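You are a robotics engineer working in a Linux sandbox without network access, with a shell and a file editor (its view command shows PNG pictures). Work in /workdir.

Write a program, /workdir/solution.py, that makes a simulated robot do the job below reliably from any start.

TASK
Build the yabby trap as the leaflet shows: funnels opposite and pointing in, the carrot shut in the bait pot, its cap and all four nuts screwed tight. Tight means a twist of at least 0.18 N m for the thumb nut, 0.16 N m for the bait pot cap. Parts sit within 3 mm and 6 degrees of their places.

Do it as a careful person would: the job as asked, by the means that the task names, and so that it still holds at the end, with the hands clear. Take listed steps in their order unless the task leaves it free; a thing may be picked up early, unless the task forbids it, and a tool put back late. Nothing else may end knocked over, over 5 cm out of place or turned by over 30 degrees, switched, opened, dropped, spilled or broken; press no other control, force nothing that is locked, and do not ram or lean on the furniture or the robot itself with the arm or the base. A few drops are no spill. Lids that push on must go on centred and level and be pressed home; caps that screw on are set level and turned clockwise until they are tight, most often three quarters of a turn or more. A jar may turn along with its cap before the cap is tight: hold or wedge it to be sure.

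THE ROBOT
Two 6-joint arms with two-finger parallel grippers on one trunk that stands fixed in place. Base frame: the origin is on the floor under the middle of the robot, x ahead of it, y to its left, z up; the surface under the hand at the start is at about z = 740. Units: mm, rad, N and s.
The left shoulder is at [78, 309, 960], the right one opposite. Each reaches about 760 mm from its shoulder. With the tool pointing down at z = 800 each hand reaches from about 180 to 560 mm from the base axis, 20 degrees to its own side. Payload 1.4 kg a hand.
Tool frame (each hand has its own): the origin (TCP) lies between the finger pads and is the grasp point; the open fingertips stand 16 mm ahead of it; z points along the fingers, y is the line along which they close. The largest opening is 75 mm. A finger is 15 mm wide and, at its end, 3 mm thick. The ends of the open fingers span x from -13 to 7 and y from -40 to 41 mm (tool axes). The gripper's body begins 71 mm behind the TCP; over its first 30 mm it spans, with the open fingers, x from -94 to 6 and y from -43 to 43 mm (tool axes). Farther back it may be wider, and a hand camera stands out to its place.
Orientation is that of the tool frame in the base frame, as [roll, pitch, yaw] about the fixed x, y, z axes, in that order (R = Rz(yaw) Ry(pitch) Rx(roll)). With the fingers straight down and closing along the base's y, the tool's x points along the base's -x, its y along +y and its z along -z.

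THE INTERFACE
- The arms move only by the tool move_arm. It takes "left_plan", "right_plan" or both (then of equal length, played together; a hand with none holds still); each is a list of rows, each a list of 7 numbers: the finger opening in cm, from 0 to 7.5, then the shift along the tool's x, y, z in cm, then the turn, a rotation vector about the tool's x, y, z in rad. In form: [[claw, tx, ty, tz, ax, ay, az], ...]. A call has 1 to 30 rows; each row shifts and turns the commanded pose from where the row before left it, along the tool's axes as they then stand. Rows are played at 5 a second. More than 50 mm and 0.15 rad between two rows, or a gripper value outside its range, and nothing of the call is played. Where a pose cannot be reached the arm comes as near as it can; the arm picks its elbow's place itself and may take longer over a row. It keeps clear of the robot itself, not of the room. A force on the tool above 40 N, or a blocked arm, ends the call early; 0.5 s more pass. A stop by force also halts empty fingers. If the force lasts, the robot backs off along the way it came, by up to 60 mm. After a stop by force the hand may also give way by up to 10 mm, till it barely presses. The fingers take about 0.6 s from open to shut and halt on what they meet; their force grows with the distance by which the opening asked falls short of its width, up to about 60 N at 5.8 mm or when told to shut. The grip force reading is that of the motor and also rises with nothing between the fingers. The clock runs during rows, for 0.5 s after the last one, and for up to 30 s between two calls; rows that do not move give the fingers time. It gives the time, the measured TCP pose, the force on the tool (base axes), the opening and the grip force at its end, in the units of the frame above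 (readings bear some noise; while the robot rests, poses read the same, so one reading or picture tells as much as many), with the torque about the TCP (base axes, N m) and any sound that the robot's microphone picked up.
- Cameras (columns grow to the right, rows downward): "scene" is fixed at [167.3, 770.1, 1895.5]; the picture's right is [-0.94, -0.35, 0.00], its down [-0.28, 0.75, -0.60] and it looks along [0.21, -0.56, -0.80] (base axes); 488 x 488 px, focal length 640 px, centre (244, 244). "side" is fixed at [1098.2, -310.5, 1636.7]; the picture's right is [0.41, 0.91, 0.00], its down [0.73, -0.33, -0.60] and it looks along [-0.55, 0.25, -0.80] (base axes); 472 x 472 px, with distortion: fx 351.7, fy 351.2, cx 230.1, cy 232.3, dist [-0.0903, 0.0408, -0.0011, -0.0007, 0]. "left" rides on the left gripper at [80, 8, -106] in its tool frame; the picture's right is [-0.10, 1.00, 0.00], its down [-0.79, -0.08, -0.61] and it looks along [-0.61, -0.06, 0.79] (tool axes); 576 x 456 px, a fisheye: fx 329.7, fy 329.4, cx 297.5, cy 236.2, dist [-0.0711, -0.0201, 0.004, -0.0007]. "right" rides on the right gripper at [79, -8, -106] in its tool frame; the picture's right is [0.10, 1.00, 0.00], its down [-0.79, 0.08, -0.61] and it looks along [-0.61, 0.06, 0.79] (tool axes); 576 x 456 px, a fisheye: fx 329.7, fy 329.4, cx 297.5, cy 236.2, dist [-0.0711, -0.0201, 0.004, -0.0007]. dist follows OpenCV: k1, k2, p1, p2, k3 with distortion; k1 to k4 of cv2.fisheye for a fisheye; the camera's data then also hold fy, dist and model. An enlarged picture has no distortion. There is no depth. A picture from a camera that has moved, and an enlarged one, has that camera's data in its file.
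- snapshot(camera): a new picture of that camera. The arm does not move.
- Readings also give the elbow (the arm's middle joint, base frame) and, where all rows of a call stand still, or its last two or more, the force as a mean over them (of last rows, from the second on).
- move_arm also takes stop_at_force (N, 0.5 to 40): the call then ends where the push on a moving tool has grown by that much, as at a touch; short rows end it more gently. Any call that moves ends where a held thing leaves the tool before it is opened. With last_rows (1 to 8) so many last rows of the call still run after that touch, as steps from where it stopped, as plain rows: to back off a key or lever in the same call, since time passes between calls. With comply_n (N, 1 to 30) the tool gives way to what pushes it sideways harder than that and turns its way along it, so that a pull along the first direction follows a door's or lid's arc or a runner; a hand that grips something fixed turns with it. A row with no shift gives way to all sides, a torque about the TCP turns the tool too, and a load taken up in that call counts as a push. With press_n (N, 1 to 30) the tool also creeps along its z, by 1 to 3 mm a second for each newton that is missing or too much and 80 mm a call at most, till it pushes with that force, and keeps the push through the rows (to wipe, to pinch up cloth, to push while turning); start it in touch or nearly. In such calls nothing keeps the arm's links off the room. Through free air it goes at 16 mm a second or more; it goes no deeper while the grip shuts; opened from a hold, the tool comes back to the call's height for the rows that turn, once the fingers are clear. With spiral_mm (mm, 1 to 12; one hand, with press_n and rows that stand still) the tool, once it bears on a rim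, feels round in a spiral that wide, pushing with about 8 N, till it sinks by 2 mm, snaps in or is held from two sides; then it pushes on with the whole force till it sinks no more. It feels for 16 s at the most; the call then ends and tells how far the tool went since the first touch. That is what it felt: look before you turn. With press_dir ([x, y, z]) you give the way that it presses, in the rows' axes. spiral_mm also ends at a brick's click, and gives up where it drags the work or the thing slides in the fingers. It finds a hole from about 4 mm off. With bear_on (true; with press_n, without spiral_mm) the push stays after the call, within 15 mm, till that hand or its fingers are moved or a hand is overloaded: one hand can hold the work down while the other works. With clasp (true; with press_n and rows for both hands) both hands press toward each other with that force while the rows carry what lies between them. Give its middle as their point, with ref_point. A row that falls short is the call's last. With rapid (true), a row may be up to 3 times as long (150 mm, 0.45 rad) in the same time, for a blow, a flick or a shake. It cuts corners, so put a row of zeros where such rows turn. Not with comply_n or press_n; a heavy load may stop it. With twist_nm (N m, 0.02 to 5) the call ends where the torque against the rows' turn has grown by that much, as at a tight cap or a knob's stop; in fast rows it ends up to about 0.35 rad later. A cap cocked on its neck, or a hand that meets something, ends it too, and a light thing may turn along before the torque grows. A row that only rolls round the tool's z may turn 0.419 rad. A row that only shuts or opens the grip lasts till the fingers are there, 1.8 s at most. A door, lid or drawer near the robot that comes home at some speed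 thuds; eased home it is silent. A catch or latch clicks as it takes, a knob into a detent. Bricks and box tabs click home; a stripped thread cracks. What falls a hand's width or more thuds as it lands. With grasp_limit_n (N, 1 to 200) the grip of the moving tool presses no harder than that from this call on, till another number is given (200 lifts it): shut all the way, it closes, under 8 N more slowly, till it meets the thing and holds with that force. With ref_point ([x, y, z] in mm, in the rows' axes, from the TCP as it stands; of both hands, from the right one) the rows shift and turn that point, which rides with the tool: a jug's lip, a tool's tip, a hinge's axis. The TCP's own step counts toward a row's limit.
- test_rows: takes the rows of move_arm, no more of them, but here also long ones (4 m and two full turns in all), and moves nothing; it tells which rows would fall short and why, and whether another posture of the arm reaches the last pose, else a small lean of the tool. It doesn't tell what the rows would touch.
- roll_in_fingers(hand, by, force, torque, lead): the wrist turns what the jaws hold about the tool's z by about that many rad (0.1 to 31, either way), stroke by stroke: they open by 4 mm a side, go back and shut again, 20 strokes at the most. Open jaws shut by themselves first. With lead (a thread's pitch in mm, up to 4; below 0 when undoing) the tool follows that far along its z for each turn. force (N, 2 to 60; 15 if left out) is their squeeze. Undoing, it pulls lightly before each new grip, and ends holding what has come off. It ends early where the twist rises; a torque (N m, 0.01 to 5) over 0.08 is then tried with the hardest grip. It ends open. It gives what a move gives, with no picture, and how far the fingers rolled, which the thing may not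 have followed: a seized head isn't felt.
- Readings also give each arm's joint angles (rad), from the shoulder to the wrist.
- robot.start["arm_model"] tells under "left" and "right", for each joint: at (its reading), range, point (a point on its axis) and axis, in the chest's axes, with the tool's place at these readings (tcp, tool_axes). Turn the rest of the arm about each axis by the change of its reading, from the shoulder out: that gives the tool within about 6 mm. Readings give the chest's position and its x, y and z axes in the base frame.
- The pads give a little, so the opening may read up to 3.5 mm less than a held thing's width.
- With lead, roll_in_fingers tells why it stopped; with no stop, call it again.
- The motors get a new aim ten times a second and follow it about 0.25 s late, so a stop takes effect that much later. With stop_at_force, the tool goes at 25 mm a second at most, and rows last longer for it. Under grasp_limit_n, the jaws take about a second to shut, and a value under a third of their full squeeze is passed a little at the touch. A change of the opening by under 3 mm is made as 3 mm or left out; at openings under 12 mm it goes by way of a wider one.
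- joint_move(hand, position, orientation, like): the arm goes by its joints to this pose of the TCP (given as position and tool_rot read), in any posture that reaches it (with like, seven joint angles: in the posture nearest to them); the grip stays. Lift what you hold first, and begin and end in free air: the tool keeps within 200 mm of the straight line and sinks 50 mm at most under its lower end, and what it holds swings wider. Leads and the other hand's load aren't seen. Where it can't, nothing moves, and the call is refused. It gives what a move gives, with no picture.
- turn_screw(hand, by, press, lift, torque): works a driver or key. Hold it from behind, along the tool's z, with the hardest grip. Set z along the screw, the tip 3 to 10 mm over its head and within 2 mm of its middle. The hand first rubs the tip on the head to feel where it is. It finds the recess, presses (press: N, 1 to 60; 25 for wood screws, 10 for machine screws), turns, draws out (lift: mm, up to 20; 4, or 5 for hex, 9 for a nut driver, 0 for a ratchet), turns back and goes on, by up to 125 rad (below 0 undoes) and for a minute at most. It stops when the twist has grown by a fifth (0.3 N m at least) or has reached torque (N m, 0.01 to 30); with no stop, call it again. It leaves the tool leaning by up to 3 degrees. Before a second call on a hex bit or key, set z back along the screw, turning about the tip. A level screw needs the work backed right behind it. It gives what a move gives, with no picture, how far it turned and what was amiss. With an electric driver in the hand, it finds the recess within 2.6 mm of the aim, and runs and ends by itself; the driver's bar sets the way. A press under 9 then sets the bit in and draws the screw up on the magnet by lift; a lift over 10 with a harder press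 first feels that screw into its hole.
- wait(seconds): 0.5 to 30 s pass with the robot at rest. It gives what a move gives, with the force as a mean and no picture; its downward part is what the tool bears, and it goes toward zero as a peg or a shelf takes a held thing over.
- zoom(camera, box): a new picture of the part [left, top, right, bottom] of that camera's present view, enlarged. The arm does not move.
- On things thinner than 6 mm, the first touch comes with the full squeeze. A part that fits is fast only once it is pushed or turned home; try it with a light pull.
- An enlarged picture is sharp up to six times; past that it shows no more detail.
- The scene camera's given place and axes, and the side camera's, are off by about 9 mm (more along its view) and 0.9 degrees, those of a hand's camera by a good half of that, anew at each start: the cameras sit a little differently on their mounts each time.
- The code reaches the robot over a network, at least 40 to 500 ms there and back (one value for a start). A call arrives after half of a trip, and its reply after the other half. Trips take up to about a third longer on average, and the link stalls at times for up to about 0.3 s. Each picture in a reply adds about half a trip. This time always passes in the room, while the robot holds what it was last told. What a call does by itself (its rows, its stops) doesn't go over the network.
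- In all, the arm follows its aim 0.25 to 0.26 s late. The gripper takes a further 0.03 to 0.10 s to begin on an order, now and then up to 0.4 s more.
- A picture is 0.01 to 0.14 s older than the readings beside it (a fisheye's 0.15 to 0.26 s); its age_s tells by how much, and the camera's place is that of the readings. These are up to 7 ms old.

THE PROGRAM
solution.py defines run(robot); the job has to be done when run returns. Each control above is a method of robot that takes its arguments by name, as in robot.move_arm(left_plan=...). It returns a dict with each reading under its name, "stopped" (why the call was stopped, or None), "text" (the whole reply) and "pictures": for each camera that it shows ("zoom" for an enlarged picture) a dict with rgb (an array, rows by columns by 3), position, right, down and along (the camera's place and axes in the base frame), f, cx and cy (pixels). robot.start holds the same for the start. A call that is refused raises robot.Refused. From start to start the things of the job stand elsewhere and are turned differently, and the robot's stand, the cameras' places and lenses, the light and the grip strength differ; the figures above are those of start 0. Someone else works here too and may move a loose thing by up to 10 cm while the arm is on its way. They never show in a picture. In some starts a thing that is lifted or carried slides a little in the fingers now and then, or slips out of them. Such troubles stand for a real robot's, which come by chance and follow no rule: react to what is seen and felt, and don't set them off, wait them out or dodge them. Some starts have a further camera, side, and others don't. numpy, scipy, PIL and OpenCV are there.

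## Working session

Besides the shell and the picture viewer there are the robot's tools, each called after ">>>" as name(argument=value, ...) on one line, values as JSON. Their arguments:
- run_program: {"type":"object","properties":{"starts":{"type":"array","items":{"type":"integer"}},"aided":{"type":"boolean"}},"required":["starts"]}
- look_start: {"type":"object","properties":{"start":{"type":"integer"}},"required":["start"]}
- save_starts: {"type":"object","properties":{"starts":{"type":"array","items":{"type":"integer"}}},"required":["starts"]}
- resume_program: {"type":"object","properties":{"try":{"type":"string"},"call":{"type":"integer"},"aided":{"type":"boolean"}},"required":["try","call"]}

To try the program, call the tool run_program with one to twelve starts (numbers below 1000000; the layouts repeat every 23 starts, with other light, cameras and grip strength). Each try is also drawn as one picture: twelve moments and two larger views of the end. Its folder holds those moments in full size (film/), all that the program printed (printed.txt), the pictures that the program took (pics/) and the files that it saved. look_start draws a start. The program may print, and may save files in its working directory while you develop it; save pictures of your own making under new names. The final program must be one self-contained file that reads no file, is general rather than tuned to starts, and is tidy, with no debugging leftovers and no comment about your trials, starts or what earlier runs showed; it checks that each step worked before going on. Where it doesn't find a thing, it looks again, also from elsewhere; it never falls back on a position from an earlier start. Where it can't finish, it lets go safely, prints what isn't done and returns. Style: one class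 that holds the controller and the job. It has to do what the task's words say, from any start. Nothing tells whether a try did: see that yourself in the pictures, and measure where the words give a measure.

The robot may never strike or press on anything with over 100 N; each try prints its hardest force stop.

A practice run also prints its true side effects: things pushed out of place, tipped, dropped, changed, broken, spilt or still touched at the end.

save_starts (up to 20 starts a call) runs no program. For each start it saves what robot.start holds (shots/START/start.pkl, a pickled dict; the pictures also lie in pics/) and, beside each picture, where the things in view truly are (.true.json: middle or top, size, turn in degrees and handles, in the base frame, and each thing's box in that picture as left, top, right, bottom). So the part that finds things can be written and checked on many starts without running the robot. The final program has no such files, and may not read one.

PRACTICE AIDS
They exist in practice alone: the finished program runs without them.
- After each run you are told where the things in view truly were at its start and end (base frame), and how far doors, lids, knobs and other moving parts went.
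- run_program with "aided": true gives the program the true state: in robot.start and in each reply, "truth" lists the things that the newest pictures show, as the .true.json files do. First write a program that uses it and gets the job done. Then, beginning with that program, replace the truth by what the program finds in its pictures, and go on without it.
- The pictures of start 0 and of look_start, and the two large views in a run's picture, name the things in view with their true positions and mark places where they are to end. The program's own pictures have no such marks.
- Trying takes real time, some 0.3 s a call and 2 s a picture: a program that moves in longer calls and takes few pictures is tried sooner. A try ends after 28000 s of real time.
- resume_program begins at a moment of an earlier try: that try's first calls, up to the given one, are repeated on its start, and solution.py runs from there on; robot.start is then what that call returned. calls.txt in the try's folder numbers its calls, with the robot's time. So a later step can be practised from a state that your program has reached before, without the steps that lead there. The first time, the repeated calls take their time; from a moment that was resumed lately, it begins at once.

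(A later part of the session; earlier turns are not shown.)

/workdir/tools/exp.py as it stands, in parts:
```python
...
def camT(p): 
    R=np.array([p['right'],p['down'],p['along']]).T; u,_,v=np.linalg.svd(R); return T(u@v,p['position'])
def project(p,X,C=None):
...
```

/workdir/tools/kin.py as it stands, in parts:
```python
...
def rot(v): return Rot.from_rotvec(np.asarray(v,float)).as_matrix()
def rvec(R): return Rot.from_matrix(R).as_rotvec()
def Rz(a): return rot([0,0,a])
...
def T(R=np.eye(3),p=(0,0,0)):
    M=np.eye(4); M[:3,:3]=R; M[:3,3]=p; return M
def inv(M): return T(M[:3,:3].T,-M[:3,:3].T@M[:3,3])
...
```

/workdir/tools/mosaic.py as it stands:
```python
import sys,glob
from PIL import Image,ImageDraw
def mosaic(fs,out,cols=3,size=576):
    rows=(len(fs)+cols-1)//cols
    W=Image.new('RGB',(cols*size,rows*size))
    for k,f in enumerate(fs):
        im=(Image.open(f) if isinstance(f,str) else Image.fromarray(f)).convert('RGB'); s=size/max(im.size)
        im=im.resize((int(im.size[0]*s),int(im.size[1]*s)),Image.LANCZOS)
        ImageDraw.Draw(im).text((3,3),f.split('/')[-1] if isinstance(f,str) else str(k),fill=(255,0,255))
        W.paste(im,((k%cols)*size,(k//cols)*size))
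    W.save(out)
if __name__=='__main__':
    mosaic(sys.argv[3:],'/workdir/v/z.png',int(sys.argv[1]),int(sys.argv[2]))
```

```bash
cd /workdir; python3 -c "import matplotlib; print(matplotlib.__version__)"; python3 -c "
import pickle,numpy as np
np.set_printoptions(precision=1,suppress=True,linewidth=200,sign=' ')
d=pickle.load(open('runs/007_start19/fric.pkl','rb'))
q0=d[0]['qc']; print(q0)
f=lambda v:' '.join('%6.1f'%x for x in v)
for a in d: print(a['tag'][:4],'cmd',f((a['qc']-q0)*1000),'| q',f((a['qp']-q0)*1000),'| e',f((a['qc']-a['qp'])*1000))
"
```

```text
[ 0.3  0.4  1.6  0.8  1.6 -0. ]
stil cmd    0.0    0.0    0.0    0.0    0.0    0.0 | q    2.3   -8.0   -4.9    3.7    4.9    5.6 | e   -2.3    8.0    4.9   -3.7   -4.9   -5.6
stil cmd    0.0    0.0    0.0    0.0    0.0    0.0 | q    2.1   -8.0   -4.4    3.2    4.8    5.3 | e   -2.1    8.0    4.4   -3.2   -4.8   -5.3
stil cmd    0.0    0.0    0.0    0.0    0.0    0.0 | q    2.1   -8.0   -4.4    3.2    4.8    5.3 | e   -2.1    8.0    4.4   -3.2   -4.8   -5.3
ramp cmd    3.0    3.0    3.0    6.0    6.0    6.0 | q    5.0   -5.6   -0.3    3.5    7.4    6.1 | e   -2.0    8.6    3.3    2.5   -1.4   -0.1
ramp cmd    6.0    6.0    6.0   12.0   12.0   12.0 | q    5.0   -4.3    6.1    6.9    9.3   10.8 | e    1.0   10.3   -0.1    5.1    2.7    1.2
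ramp cmd    9.0    9.0    9.0   18.0   18.0   18.0 | q    7.3   -2.4    7.8   11.1   14.3   16.8 | e    1.7   11.4    1.2    6.9    3.7    1.2
ramp cmd   12.0   12.0   12.0   24.0   24.0   24.0 | q    9.1    3.9   14.2   21.2   23.8   23.1 | e    2.9    8.1   -2.2    2.8    0.2    0.9
ramp cmd   15.0   15.0   15.0   30.0   30.0   30.0 | q    8.6    4.3   15.1   22.0   21.7   22.6 | e    6.4   10.7   -0.1    8.0    8.3    7.4
ramp cmd   18.0   18.0   18.0   36.0   36.0   36.0 | q   13.1    6.6   21.6   27.2   30.6   32.7 | e    4.9   11.4   -3.6    8.8    5.4    3.3
ramp cmd   21.0   21.0   21.0   42.0   42.0   42.0 | q   15.3   10.2   22.2   37.0   33.9   32.9 | e    5.7   10.8   -1.2    5.0    8.1    9.1
ramp cmd   24.0   24.0   24.0   48.0   48.0   48.0 | q   18.1   13.9   22.8   44.8   40.2   42.4 | e    5.9   10.1    1.2    3.2    7.8    5.6
ramp cmd   27.0   27.0   27.0   54.0   54.0   54.0 | q   20.1   20.3   24.7   52.8   47.1   51.2 | e    6.9    6.7    2.3    1.2    6.9    2.8
ramp cmd   30.0   30.0   30.0   60.0   60.0   60.0 | q   27.5   20.3   26.8   55.8   55.3   52.6 | e    2.5    9.7    3.2    4.2    4.7    7.4
ramp cmd   33.0   33.0   33.0   66.0   66.0   66.0 | q   28.8   22.3   31.7   61.2   60.8   60.8 | e    4.2   10.7    1.3    4.8    5.2    5.2
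ramp cmd   36.0   36.0   36.0   72.0   72.0   72.0 | q   32.0   22.9   38.4   66.0   63.8   62.0 | e    4.0   13.1   -2.4    6.0    8.2   10.0
ramp cmd   33.0   33.0   33.0   66.0   66.0   66.0 | q   28.9   26.1   35.7   67.5   62.8   61.9 | e    4.1    6.9   -2.7   -1.5    3.2    4.1
ramp cmd   30.0   30.0   30.0   60.0   60.0   60.0 | q   29.3   24.5   37.1   65.6   60.7   61.3 | e    0.7    5.5   -7.1   -5.6   -0.7   -1.3
ramp cmd   27.0   27.0   27.0   54.0   54.0   54.0 | q   30.9   25.6   35.2   56.4   62.6   59.9 | e   -3.9    1.4   -8.2   -2.4   -8.6   -5.9
ramp cmd   24.0   24.0   24.0   48.0   48.0   48.0 | q   27.2   23.9   29.8   54.2   54.0   51.3 | e   -3.2    0.1   -5.8   -6.2   -6.0   -3.3
ramp cmd   21.0   21.0   21.0   42.0   42.0   42.0 | q   24.4   23.6   28.1   46.9   44.3   42.7 | e   -3.4   -2.6   -7.1   -4.9   -2.3   -0.7
ramp cmd   18.0   18.0   18.0   36.0   36.0   36.0 | q   22.5   23.6   28.5   41.4   41.3   42.8 | e   -4.5   -5.6  -10.5   -5.4   -5.3   -6.8
ramp cmd   15.0   15.0   15.0   30.0   30.0   30.0 | q   20.8   24.2   11.6   40.5   36.7   36.3 | e   -5.8   -9.2    3.4  -10.5   -6.7   -6.3
ramp cmd   12.0   12.0   12.0   24.0   24.0   24.0 | q   17.0   25.4   10.5   26.3   30.1   25.8 | e   -5.0  -13.4    1.5   -2.3   -6.1   -1.8
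ramp cmd    9.0    9.0    9.0   18.0   18.0   18.0 | q   15.1   22.7   12.3   16.4   26.1   26.9 | e   -6.1  -13.7   -3.3    1.6   -8.1   -8.9
ramp cmd    6.0    6.0    6.0   12.0   12.0   12.0 | q   12.2   21.0   10.0   17.4   19.6   17.4 | e   -6.2  -15.0   -4.0   -5.4   -7.6   -5.4
ramp cmd    3.0    3.0    3.0    6.0    6.0    6.0 | q    7.1   19.6    6.0   14.1    7.7    7.7 | e   -4.1  -16.6   -3.0   -8.1   -1.7   -1.7
ramp cmd    0.0    0.0    0.0    0.0    0.0    0.0 | q    4.3   12.6    4.1    2.1    4.4    6.2 | e   -4.3  -12.6   -4.1   -2.1   -4.4   -6.2
ramp cmd   -3.0   -3.0   -3.0   -6.0   -6.0   -6.0 | q    1.3   12.6    2.5    1.0   -1.5   -2.4 | e   -4.3  -15.6   -5.5   -7.0   -4.5   -3.6
ramp cmd   -6.0   -6.0   -6.0  -12.0  -12.0  -12.0 | q   -0.3    4.4    3.9  -12.0   -5.8   -6.6 | e   -5.7  -10.4   -9.9   -0.0   -6.2   -5.4
ramp cmd   -9.0   -9.0   -9.0  -18.0  -18.0  -18.0 | q   -4.6    5.7   -8.9   -9.7  -17.5  -16.2 | e   -4.4  -14.7   -0.1   -8.3   -0.5   -1.8
ramp cmd  -12.0  -12.0  -12.0  -24.0  -24.0  -24.0 | q   -4.9    2.6   -8.5  -16.0  -17.2  -16.3 | e   -7.1  -14.6   -3.5   -8.0   -6.8   -7.7
ramp cmd   -9.0   -9.0   -9.0  -18.0  -18.0  -18.0 | q   -4.9    2.2   -8.0  -16.2  -17.2  -16.2 | e   -4.1  -11.2   -1.0   -1.8   -0.8   -1.8
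ramp cmd   -6.0   -6.0   -6.0  -12.0  -12.0  -12.0 | q   -4.4    1.8   -6.3  -10.5  -17.1  -11.2 | e   -1.6   -7.8    0.3   -1.5    5.1   -0.8
ramp cmd   -3.0   -3.0   -3.0   -6.0   -6.0   -6.0 | q   -1.0    2.5   -3.3  -10.9   -4.8   -8.0 | e   -2.0   -5.5    0.3    4.9   -1.2    2.0
ramp cmd    0.0    0.0    0.0    0.0    0.0    0.0 | q   -0.8    2.0    2.6   -9.4   -3.6   -2.2 | e    0.8   -2.0   -2.6    9.4    3.6    2.2
ramp cmd    3.0    3.0    3.0    6.0    6.0    6.0 | q    0.6    3.5    1.4    7.1    0.1    3.7 | e    2.4   -0.5    1.6   -1.1    5.9    2.3
ramp cmd    6.0    6.0    6.0   12.0   12.0   12.0 | q    2.5    3.6    5.4    9.7    7.1    5.4 | e    3.5    2.4    0.6    2.3    4.9    6.6
ramp cmd    9.0    9.0    9.0   18.0   18.0   18.0 | q    5.4    2.6    8.4   12.4   15.5   12.9 | e    3.6    6.4    0.6    5.6    2.5    5.1
ramp cmd   12.0   12.0   12.0   24.0   24.0   24.0 | q    5.7    2.7   12.0   13.8   17.6   19.9 | e    6.3    9.3    0.0   10.2    6.4    4.1
stil cmd   12.0   12.0   12.0   24.0   24.0   24.0 | q    6.8    2.4   12.7   13.3   17.4   19.0 | e    5.2    9.6   -0.7   10.7    6.6    5.0
stil cmd   12.0   12.0   12.0   24.0   24.0   24.0 | q    6.8    3.9   10.8   15.7   17.5   19.1 | e    5.2    8.1    1.2    8.3    6.5    4.9
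stil cmd   12.0   12.0   12.0   24.0   24.0   24.0 | q    7.1    4.1   10.9   15.4   17.5   19.3 | e    4.9    7.9    1.1    8.6    6.5    4.7
rand cmd   12.6   34.5   -5.8   46.4   14.6   20.2 | q    7.7   27.7   -2.1   46.9   16.6   18.7 | e    4.9    6.9   -3.7   -0.5   -2.0    1.5
rand cmd   28.4    7.5   14.5    0.4   36.7   25.9 | q   24.7   25.5   -1.6   15.1   31.9   19.8 | e    3.7  -18.1   16.0  -14.7    4.8    6.1
rand cmd    3.5   26.4    2.2   21.7    5.7   19.2 | q    8.4   25.8    2.4   16.7    6.1   20.5 | e   -4.9    0.7   -0.2    5.0   -0.4   -1.3
rand cmd   -2.8    0.1   24.5   13.0   23.3   48.0 | q   -0.4   10.7   21.9   13.1   17.1   42.9 | e   -2.4  -10.6    2.6   -0.0    6.2    5.1
rand cmd   35.1   23.2   14.1   12.8    7.0   47.5 | q   32.2   14.9   14.3   19.4   11.1   47.3 | e    2.9    8.4   -0.3   -6.6   -4.0    0.2
rand cmd   12.8   -7.2   18.2   37.8   29.7   44.9 | q   20.2    4.2   20.2   29.3   28.3   47.4 | e   -7.4  -11.4   -2.0    8.5    1.4   -2.5
rand cmd  -11.0   13.4   10.0    2.1   31.1   41.6 | q   -8.8    6.9    9.9   11.7   28.9   42.6 | e   -2.2    6.5    0.0   -9.6    2.1   -1.0
rand cmd   16.6    0.0   29.0   24.5   24.5   36.7 | q    8.4    7.5   17.5   21.6   23.8   37.9 | e    8.3   -7.5   11.5    2.9    0.8   -1.2
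rand cmd   -5.6   28.0   21.2   38.4    8.6   39.1 | q   -3.2   13.9   20.2   28.6    8.9   38.2 | e   -2.4   14.1    1.0    9.8   -0.3    0.9
rand cmd   -3.4   -8.9   29.8   42.1   42.8   22.6 | q   -3.1   11.8   20.6   39.7   34.6   22.8 | e   -0.4  -20.7    9.2    2.3    8.3   -0.2
rand cmd    0.7  -12.6   19.3   35.0   40.8   13.1 | q    0.4    3.3   23.2   36.3   39.5   19.4 | e    0.3  -15.9   -3.9   -1.3    1.3   -6.3
rand cmd   -2.2   19.0   27.3   47.2    6.5   23.1 | q   -1.5    7.4   23.7   43.6    9.5   22.3 | e   -0.7   11.5    3.6    3.6   -3.0    0.8
rand cmd   31.7    8.1   16.5    0.2   32.7   45.0 | q   29.7    6.6   22.4    7.6   26.6   41.1 | e    2.1    1.5   -5.9   -7.3    6.1    3.9
rand cmd   28.3   31.3   20.0   11.3   37.4    9.6 | q   28.2   18.4   22.9    9.5   35.6   13.4 | e    0.2   12.9   -2.9    1.8    1.8   -3.8
rand cmd   28.6   -9.9   28.3    7.2   17.8   14.8 | q   29.6    5.1   30.5   10.5   25.8   14.8 | e   -1.0  -15.0   -2.2   -3.3   -8.1    0.0
rand cmd   21.6   -4.1    6.8   -0.7   12.1   20.1 | q   24.2    1.4   18.1    2.1   12.3   19.5 | e   -2.6   -5.5  -11.3   -2.8   -0.2    0.6
rand cmd   -7.7   18.7    6.0   35.3   31.7   20.6 | q   -0.3   10.5   10.6   34.1   31.6   24.5 | e   -7.4    8.2   -4.6    1.2    0.1   -4.0
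rand cmd   30.4   18.6   27.5   16.1   26.2    8.8 | q   25.9   11.3   17.3   24.4   26.2   11.2 | e    4.4    7.3   10.2   -8.4    0.0   -2.4
rand cmd   36.8   -0.8   -0.2    2.7   11.9   37.2 | q   32.2   10.4    7.6    7.6   17.5   33.9 | e    4.6  -11.2   -7.8   -4.9   -5.6    3.2
rand cmd   21.9   -6.6    5.8   20.0   32.2   21.8 | q   22.9    6.2    6.9   21.1   27.1   21.1 | e   -1.0  -12.8   -1.1   -1.1    5.1    0.7
rand cmd   16.3   29.0   23.3   17.3   21.4   17.4 | q   20.0   13.6   21.7   18.0   23.4   20.1 | e   -3.7   15.4    1.6   -0.7   -2.0   -2.7
rand cmd   -7.5   -2.8    1.2   14.7   14.7   27.8 | q   -1.1   12.0    7.6   20.8   19.3   24.9 | e   -6.4  -14.9   -6.4   -6.1   -4.6    3.0
rand cmd   35.6   25.7   26.6   37.0   28.8   44.9 | q   32.5   13.4   25.0   34.2   25.7   40.8 | e    3.1   12.3    1.6    2.8    3.1    4.1
rand cmd   21.5   12.0   -9.1   23.4    9.6    5.6 | q   27.0   13.2   -2.0   31.2   15.5   10.4 | e   -5.5   -1.2   -7.2   -7.8   -5.9   -4.8
rand cmd   12.3   26.3    1.8   37.4   25.3    6.5 | q   19.9   13.1    2.7   33.2   26.3    8.4 | e   -7.6   13.2   -1.0    4.3   -1.0   -1.9
rand cmd   35.2    7.1    1.8   41.3    5.2   35.7 | q   30.7   12.9    1.3   39.4   13.0   34.3 | e    4.5   -5.8    0.5    1.9   -7.8    1.4
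rand cmd   -3.6    6.6   -1.4   41.1   18.5   47.7 | q   -0.7   10.3    5.2   36.1   15.1   42.7 | e   -2.9   -3.7   -6.6    4.9    3.4    5.1
rand cmd   18.3   21.7   13.1   14.4   18.8   46.0 | q   10.5   12.3    5.6   22.8   15.0   42.8 | e    7.8    9.4    7.5   -8.3    3.7    3.2
rand cmd   -2.9   36.4   24.9   17.0   31.1   18.0 | q   -1.1   26.2   17.8   21.3   25.5   18.9 | e   -1.8   10.2    7.2   -4.3    5.6   -0.8
rand cmd    6.1   12.2  -12.2   23.7   47.6   13.3 | q    3.6   23.8   -4.0   23.7   44.8   14.9 | e    2.5  -11.6   -8.1   -0.1    2.8   -1.6Traceback (most recent call last):
  File "<string>", line 1, in <module>
    import matplotlib; print(matplotlib.__version__)
    ^^^^^^^^^^^^^^^^^
ModuleNotFoundError: No module named 'matplotlib'
```

```bash
cd /workdir; python3 tools/mosaic.py 3 620 $(ls runs/007_start19/pics/*zoom.png | tail -8 | sed -n '1,2p;5,8p')
```

```text
(no output)
```

View /workdir/v/z.png

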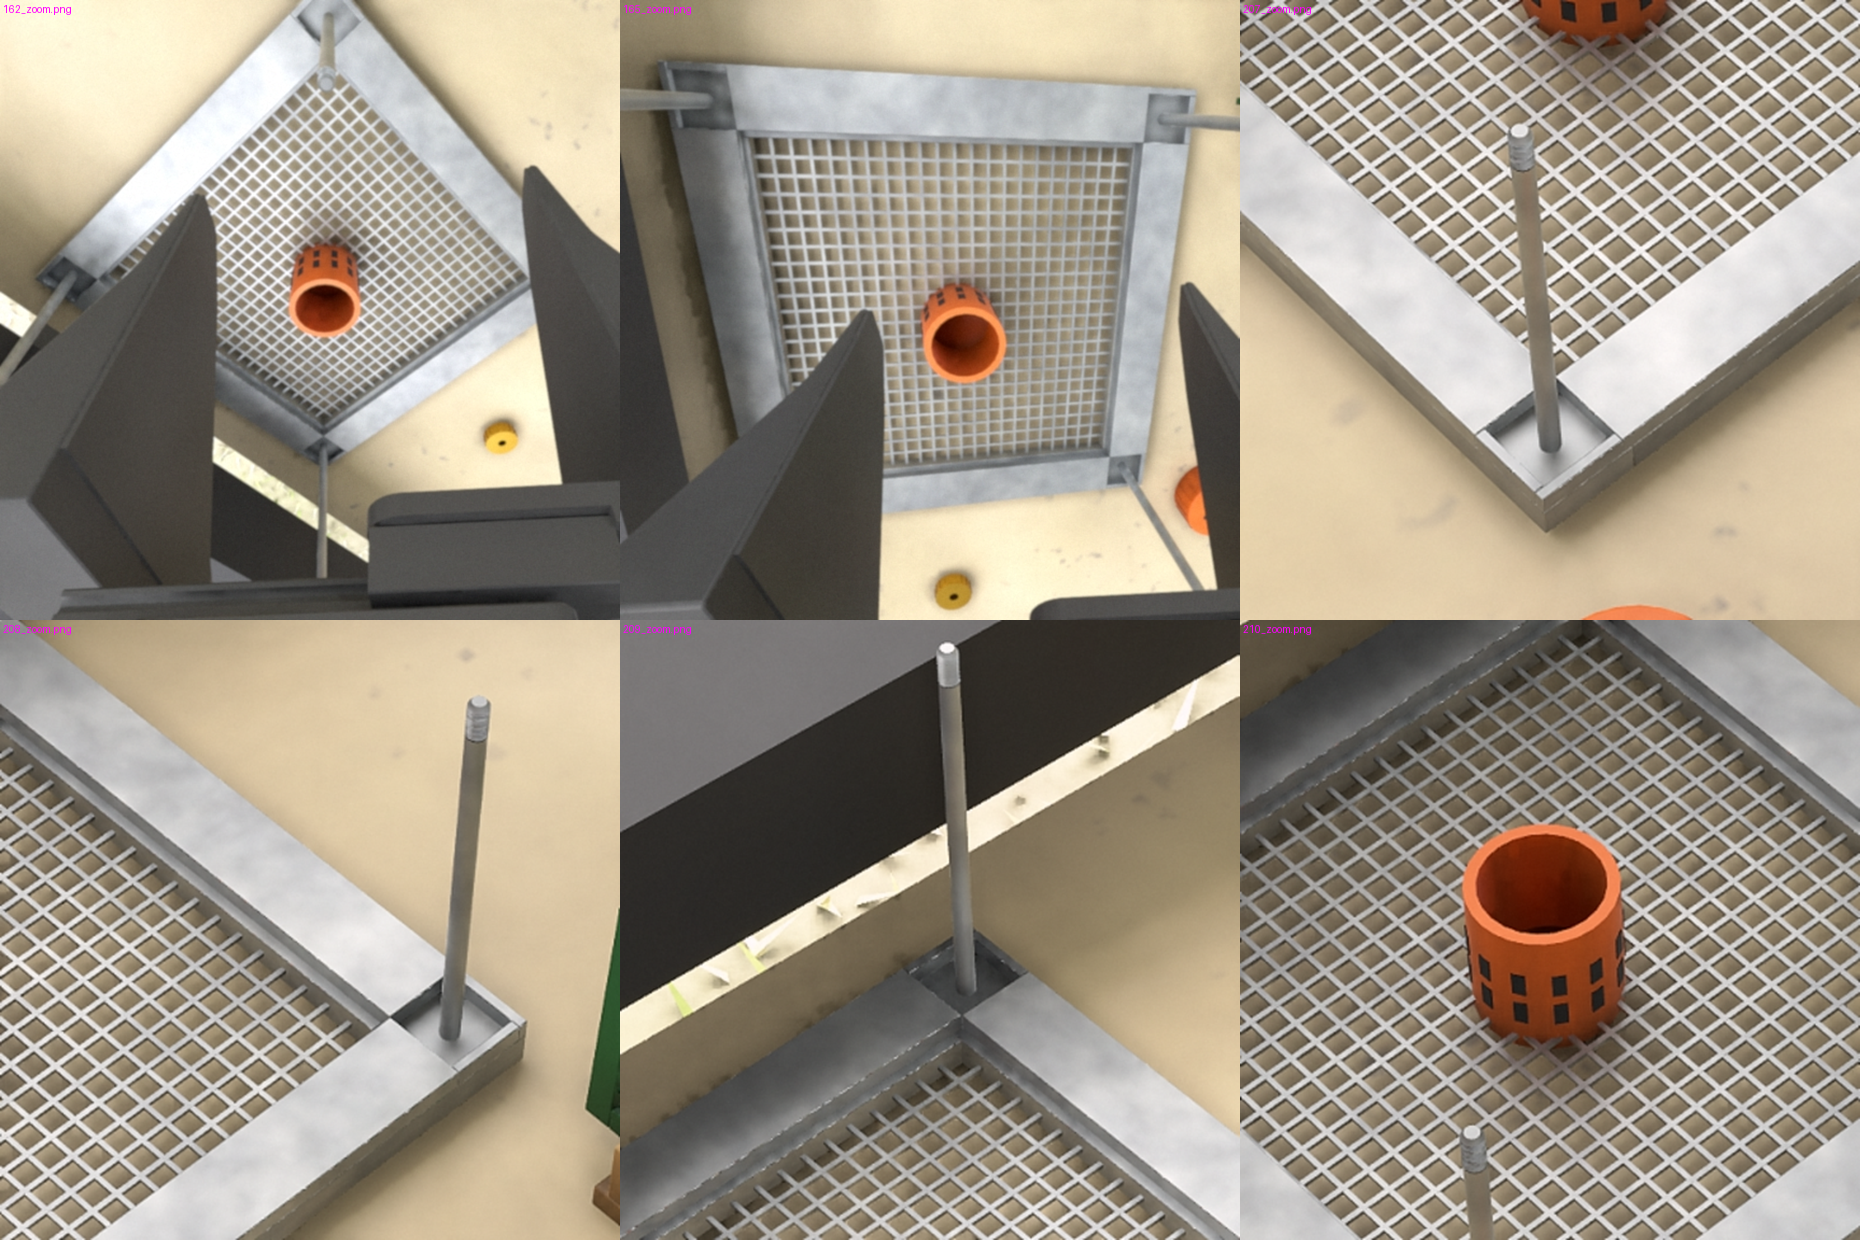

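```bash
cd /workdir; cat > tools/m1.py <<'E'
import sys; sys.path.insert(0,'/workdir/tools')
from exp import *
from scipy.optimize import least_squares
L=pickle.load(open('/workdir/runs/007_start19/log.pkl','rb'))
S=[l['pic'] for l in L if l['tag']=='scene'][1:]
k=488/620
# name, corner sign, image, pixel
obs=[('ot',(1,-1),0,(304,495)),('ob',(1,-1),0,(307,531)),('tip',(1,-1),0,(280,131)),('foot',(1,-1),0,(310,446)),('in',(1,-1),0,(321,375)),
('tip',(1,1),1,(479,82)),('foot',(1,1),1,(451,416)),('ot',(1,1),1,(527,402)),('in',(1,1),1,(391,397)),('ob',(1,1),1,(522,433)),
('tip',(-1,1),2,(327,28)),('foot',(-1,1),2,(345,370)),('in',(-1,1),2,(341,395)),('pot',(0,0),3,(302,265)),('tip',(1,-1),3,(233,513))]
def res(x):
    B=T(Rz(np.radians(3)),[301,7,740]); C=camT(S[0])@T(rot(x[:3]),x[3:6]); h,r,i,zf,zp=x[6:]
    out=[]
    for n,(a,b),j,u in obs:
        P={'ot':(127*a,127*b,h),'ob':(127*a,127*b,0),'tip':(r*a,r*b,142),'foot':(r*a,r*b,zf),'in':(i*a,i*b,h),'pot':(0,0,zp)}[n]
        out+=list(project(S[j],B[:3,:3]@P+B[:3,3],C)[0]-np.array(u)*k)
    return np.r_[out,x[3:6]/15]
r=least_squares(res,[0]*6+[18,112,100,12,60]); print(r.x,np.degrees(r.x[:3])); print(r.fun)
E
python3 tools/m1.py
```

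```text
[ -0.    -0.01  -0.     7.05  -0.71  18.84  15.42 112.61 100.54   8.21  45.02] [-0.22 -0.7  -0.04]
[ 0.33  1.91  0.62 -0.88  0.7   0.25  1.73 -0.01 -4.1   0.43  0.9  -0.82 -0.52 -1.21 -1.2  -1.55 -0.69 -0.59 -0.31  1.65  0.27 -0.15  1.26  0.91  0.64  0.08  0.29 -0.02  0.1  -0.02  0.47 -0.05  1.26]
```

```bash
cd /workdir; cat > tools/edge0.py <<'E'
import sys; sys.path.insert(0,'/workdir/tools')
from exp import *
import cv2
from scipy.optimize import least_squares
def feat(rgb):
    f=rgb.astype(np.float32); return np.dstack([f.mean(2),(f[...,0]-f[...,2])*1.0,(f[...,1]-(f[...,0]+f[...,2])/2)*1.0])
def seg(a,b,step=8,trim=2):
    a,b=np.array(a,float),np.array(b,float); L=np.linalg.norm(b-a); n=max(1,int(round((L-2*trim)/step))); t=(b-a)/L
    s=trim+(np.arange(n)+.5)*(L-2*trim)/n
    return np.c_[a+s[:,None]*t,np.tile(t,(n,1))]
def segn(a,b,n):
    a,b=np.array(a,float),np.array(b,float); t=(b-a)/np.linalg.norm(b-a)
    return np.c_[a+((np.arange(n)+.5)/n)[:,None]*(b-a),np.tile(t,(n,1))]
def circ(c,r,n=24):
    a=np.arange(n)*2*np.pi/n
    return np.c_[c[0]+r*np.cos(a),c[1]+r*np.sin(a),np.full(n,c[2]),-np.sin(a),np.cos(a),np.zeros(n)]
def sil(c,r,z0,z1,eye,n):
    d=np.array(eye[:2])-c[:2]; D=np.hypot(*d); a0=np.arctan2(d[1],d[0]); b=np.arccos(min(r/D,1))
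    return np.vstack([segn([c[0]+r*np.cos(a),c[1]+r*np.sin(a),z0],[c[0]+r*np.cos(a),c[1]+r*np.sin(a),z1],n) for a in (a0-b,a0+b)])
def turn4(E):
    return np.vstack([np.c_[E[:,:3]@Rz(k*np.pi/2).T,E[:,3:]@Rz(k*np.pi/2).T] for k in range(4)])
def profiles(F,uv,n,reach,al=2):
    k=np.arange(-reach-1,reach+2); a=np.arange(-al,al+1); t=np.c_[-n[:,1],n[:,0]]
    G=uv[:,None,None]+k[None,:,None,None]*n[:,None,None]+a[None,None,:,None]*t[:,None,None]
    G=G.reshape(len(uv),-1,2).astype(np.float32)
    I=cv2.remap(F,G[...,0],G[...,1],cv2.INTER_LINEAR,borderMode=cv2.BORDER_REPLICATE).reshape(len(uv),len(k),len(a),3).mean(2)
    return np.linalg.norm(I[:,2:]-I[:,:-2],axis=2)/2,I[:,1:-1]
def match(F,uv,n,reach,sig,gmin=2.5):
    g,I=profiles(F,uv,n,reach); k=np.arange(-reach,reach+1)
    pk=np.zeros_like(g,bool); pk[:,1:-1]=(g[:,1:-1]>=g[:,:-2])&(g[:,1:-1]>g[:,2:])&(g[:,1:-1]>gmin)
    s=pk*np.minimum(g,25)**.7*np.exp(-k**2/2/sig**2); j=np.clip(s.argmax(1),1,2*reach-1); i=np.arange(len(g))
    a,b,c=g[i,j-1],g[i,j],g[i,j+1]; d=k[j]+np.clip(.5*(a-c)/np.minimum(a-2*b+c,-1e-6),-.5,.5)
    return d,(s.max(1)>0)*np.minimum(b,12)/12
def proj(p,C,E):
    uv=project(p,E[:,:3],C)-PIX; t=project(p,E[:,:3]+.05*E[:,3:6],C)-PIX-uv; t/=np.linalg.norm(t,axis=1)[:,None]+1e-12
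    return uv,np.c_[t[:,1],-t[:,0]]
PIX=0.0
def draw(p,uv,w=None,s=2):
    im=cv2.resize(p['rgb'],None,fx=s,fy=s,interpolation=cv2.INTER_CUBIC).copy()
    for i,u in enumerate(uv):
        if np.all(np.abs(u)<3000): cv2.circle(im,(int((u[0]+.5)*s*8-4),int((u[1]+.5)*s*8-4)),9,(0,255,0) if w is None or w[i]>0 else (255,0,255),-1,cv2.LINE_AA,3)
    return im
E
cat > tools/cal0.py <<'E'
from edge0 import *
from mosaic import mosaic
G0=dict(h=16,o=127,i=100,r=112,rr=3,tip=142,pz=48,pr=22,pi=18,sk=99.5)
def base_edges(g,eye):
    E=[];K=[]
    def add(e,k): E.append(e); K.extend([k]*len(e))
    add(turn4(segn([g['o'],-120,g['h']],[g['o'],120,g['h']],20)),'o')
    add(turn4(segn([g['i'],-95,g['h']],[g['i'],95,g['h']],16)),'i')
    add(turn4(np.vstack([segn([g['sk'],102,g['h']],[g['sk'],124,g['h']],3),segn([102,g['sk'],g['h']],[124,g['sk'],g['h']],3)])),'sk')
    add(turn4(segn([g['o'],-120,0],[g['o'],120,0],20)),'b')
    for a,b in ((1,1),(1,-1),(-1,1),(-1,-1)):
        add(sil(np.array([a*g['r'],b*g['r']]),g['rr'],22,138,eye,10),'rod'); add(circ([a*g['r'],b*g['r'],g['tip']],g.get('tr',2),8),'tip')
    add(circ([0,0,g['pz']],g['pr']),'po'); add(circ([0,0,g['pz']],g['pi']),'pi')
    return np.vstack(E),np.array(K)
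def fmask(p):
    rgb=cv2.GaussianBlur(p['rgb'],(0,0),1.5); dark=(rgb.max(2)<95).astype(np.uint8)
    dark=cv2.morphologyEx(dark,cv2.MORPH_OPEN,np.ones((9,9)))
    return cv2.dilate(dark,np.ones((11,11)))>0
def valid(p,uv,E,K,eye):
    H,W=p['rgb'].shape[:2]; ok=(uv[:,0]>5)&(uv[:,1]>5)&(uv[:,0]<W-6)&(uv[:,1]<H-6)
    j=np.clip(uv.round().astype(int),0,[W-1,H-1]); ok&=~p['mask'][j[:,1],j[:,0]]
    out=np.where(np.abs(E[:,3:4])>.5,E[:,:3]*[0,1,0],E[:,:3]*[1,0,0])
    ok&=~((K=='b')&(((eye-E[:,:3])*out).sum(1)/127<40))
    return ok
def fit(p,C,g,scheds):
    for reach,sig in scheds:
        E,K=base_edges(g,C[:3,3]); uv,n=proj(p,C,E); ok=valid(p,uv,E,K,C[:3,3])
        d,w=match(p['F'],uv,n,reach,sig); w*=ok; tgt=uv+d[:,None]*n
        r=least_squares(lambda x:np.r_[w*((project(p,E[:,:3],C@T(rot(x[:3]),x[3:]))-tgt)*n).sum(1),x[3:]/10*sig/3],np.zeros(6),loss='cauchy',f_scale=max(sig/3,.4),x_scale=[.01]*3+[1]*3,max_nfev=15)
        C=C@T(rot(r.x[:3]),r.x[3:])
    res=r.fun[:-3]/np.maximum(w,1e-6)
    return C,((np.abs(res)<.8)&(w>0)).sum()/ok.sum(),(E,K,tgt,n,w*(np.abs(res)<1.5))
if __name__=='__main__':
    L=pickle.load(open(sys.argv[1]+'/log.pkl','rb')); B=T(Rz(np.radians(3)),[301,7,740]); out=[]; ims=[]
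    for l in L:
        if l['tag'] not in('cal','calz'): continue
        p=l['pic']; p['F']=feat(p['rgb']); p['mask']=fmask(p); C0=inv(B)@camT(p)
        if l['tag']=='cal':
            f=p['rgb'].astype(float); m=((f[...,0]>1.6*f[...,1])&(f[...,0]>70)).astype(np.uint8)
            n,lab,st,cen=cv2.connectedComponentsWithStats(cv2.morphologyEx(m,cv2.MORPH_CLOSE,np.ones((5,5))))
            u=project(p,[0,0,28],C0)[0]; c=[cen[i] for i in range(1,n) if st[i,4]>300]; c=min(c,key=lambda c:np.linalg.norm(c-u))
            x=least_squares(lambda x:project(p,[0,0,28],C0@T(rot([*x,0])))[0]-c,[0,0]).x; C1=C0@T(rot([*x,0]))
            best=None
            for a in (-.07,-.035,0,.035,.07):
                ax=-C1[:3,3]+[0,0,28]; ax/=np.linalg.norm(ax); C2=C1.copy(); C2[:3,:3]=rot(ax*a)@C1[:3,:3]
                r=fit(p,C2,G0,[(14,8),(10,6),(8,4),(5,2.5),(4,1.5),(3,1.2)])
                if best is None or r[1]>best[1]: best=r
        else: best=fit(p,out[-1]['C'],G0,[(5,2.5),(4,1.5),(3,1.2)])
        C,s,o=best; D=inv(C0)@C
        print(l['cam'],l['tag'],round(s,2),np.degrees(rvec(D[:3,:3])),D[:3,3]); out.append(dict(l=l,C=C,s=s))
        ims.append(draw(p,project(p,o[0][:,:3],C),o[4]))
    pickle.dump(out,open(sys.argv[1]+'/fit.pkl','wb')); mosaic(ims[:4],'/workdir/v/z.png',2,900)
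E
cd tools; time python3 cal0.py ../runs/007_start19
```

```text
right cal 0.85 [ 0.99 -0.31 -0.28] [1.64 8.71 9.69]
right calz 0.76 [ 0.91 -0.19 -0.23] [0.19 7.61 9.84]
right cal 0.85 [0.46 2.54 0.97] [-0.78  3.51  4.8 ]
right calz 0.69 [0.28 2.3  0.79] [0.2  1.4  5.91]
right cal 0.74 [ 1.17 -0.11 -0.33] [-1.7   4.83  9.15]
right calz 0.77 [ 1.25 -0.1  -0.3 ] [-2.42  4.81  9.26]
right cal 0.81 [0.62 2.19 0.05] [ 0.14 -1.31  8.62]
right calz 0.72 [0.77 2.1  0.05] [ 0.11 -0.89  8.39]
right cal 0.79 [1.   2.24 0.24] [ 0.94 -1.49  9.03]
right calz 0.75 [0.91 2.14 0.17] [ 0.99 -2.7   9.53]
right cal 0.81 [0.89 2.34 0.03] [-0.95 -0.26  6.83]
right calz 0.78 [0.84 2.19 0.01] [-0.77 -1.27  7.48]
right cal 0.79 [ 1.11  0.05 -0.36] [-2.16  6.08  9.48]
right cal 0.78 [0.32 2.66 0.51] [ 0.43 -0.63  5.76]
right cal 0.81 [0.88 2.01 0.19] [ 1.21 -3.46  9.03]
right cal 0.81 [ 1.06  2.06 -0.03] [-1.06 -0.99  6.62]
right cal 0.85 [0.53 2.42 0.59] [-0.55  2.18  5.18]
right cal 0.85 [ 1.16 -0.23 -0.19] [-0.78  9.09  9.97]
right cal 0.8 [ 1.29  0.38 -0.72] [-3.22  3.33 11.45]
right cal 0.74 [0.86 1.71 0.14] [-0.04  0.66  7.58]
right cal 0.7 [1.24 2.28 0.91] [-0.98  8.52  0.04]
right cal 0.88 [ 2.27  1.54 -0.32] [-6.66  3.65  6.05]
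right cal 0.77 [0.47 1.41 0.27] [ 0.04 -0.26  6.32]
right cal 0.8 [1.15 2.39 0.19] [-2.57 -1.03  6.4 ]
right cal 0.86 [0.97 2.4  0.19] [ 2.21 -0.74  9.25]
right cal 0.84 [1.2  1.94 0.34] [-0.64  3.76  3.09]
right cal 0.73 [1.17 1.52 0.19] [-3.74  0.42  7.12]
right cal 0.82 [ 1.97  1.48 -0.46] [-5.37  0.75  5.68]
left cal 0.85 [ 0.8   1.04 -1.12] [-1.4   7.94  1.65]
left calz 0.65 [ 0.33  1.1  -1.13] [-2.45  4.11  3.57]
left cal 0.74 [ 0.26  0.51 -1.5 ] [1.39 7.06 4.94]
left calz 0.65 [-0.35  1.   -1.24] [-1.45  2.61  7.56]
left cal 0.76 [ 0.37  1.05 -1.11] [-2.18  4.24  1.92]
left calz 0.71 [ 0.3   1.04 -1.02] [-2.51  3.15  3.1 ]
left cal 0.71 [ 0.51  0.93 -1.18] [-1.46  9.3   4.79]
left calz 0.76 [ 0.86  0.9  -1.1 ] [-1.78 11.43  4.53]
left cal 0.75 [ 0.16  0.86 -1.63] [-0.45  2.28  6.85]
left calz 0.73 [ 0.1   0.88 -1.56] [-1.19  1.35  7.23]
left cal 0.8 [-0.06  1.04 -1.11] [-2.63  2.5   6.05]
left calz 0.7 [-0.06  1.06 -1.09] [-3.23  1.82  6.37]
left cal 0.75 [-0.03  1.07 -0.9 ] [-2.85  2.2   5.17]
left cal 0.73 [ 0.07  1.16 -0.93] [-2.62  2.53  4.05]
left cal 0.79 [ 0.48  0.66 -1.55] [0.53 5.96 3.52]
left cal 0.76 [-0.13  1.28 -1.11] [-2.33  1.07  4.77]
left cal 0.76 [-0.42  1.28 -1.03] [-3.6   1.11  6.8 ]
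left cal 0.77 [-0.2   0.9  -0.94] [-2.83  3.39  4.47]
left cal 0.78 [ 0.55  0.93 -1.26] [-1.58  9.78  2.81]
left cal 0.75 [ 0.33  0.54 -1.81] [2.09 4.63 6.14]
left cal 0.79 [-0.33  1.38 -1.07] [-3.19  2.62  6.  ]
left cal 0.77 [ 0.38  0.61 -1.54] [0.12 6.11 3.12]
left cal 0.79 [ 0.56  0.67 -1.51] [0.76 6.36 3.34]
left cal 0.82 [ 0.3   0.66 -1.68] [0.55 3.86 7.42]
left cal 0.81 [-0.09  1.07 -1.1 ] [-3.4   2.66  5.8 ]
left cal 0.77 [ 0.21  0.73 -1.66] [0.6  3.5  7.46]
left cal 0.78 [ 0.01  1.13 -1.09] [-2.22  3.51  6.53]
left cal 0.73 [-0.17  1.57 -0.79] [-1.69  4.17  6.09]
real	0m14.701s
user	0m13.858s
sys	0m1.005s
```

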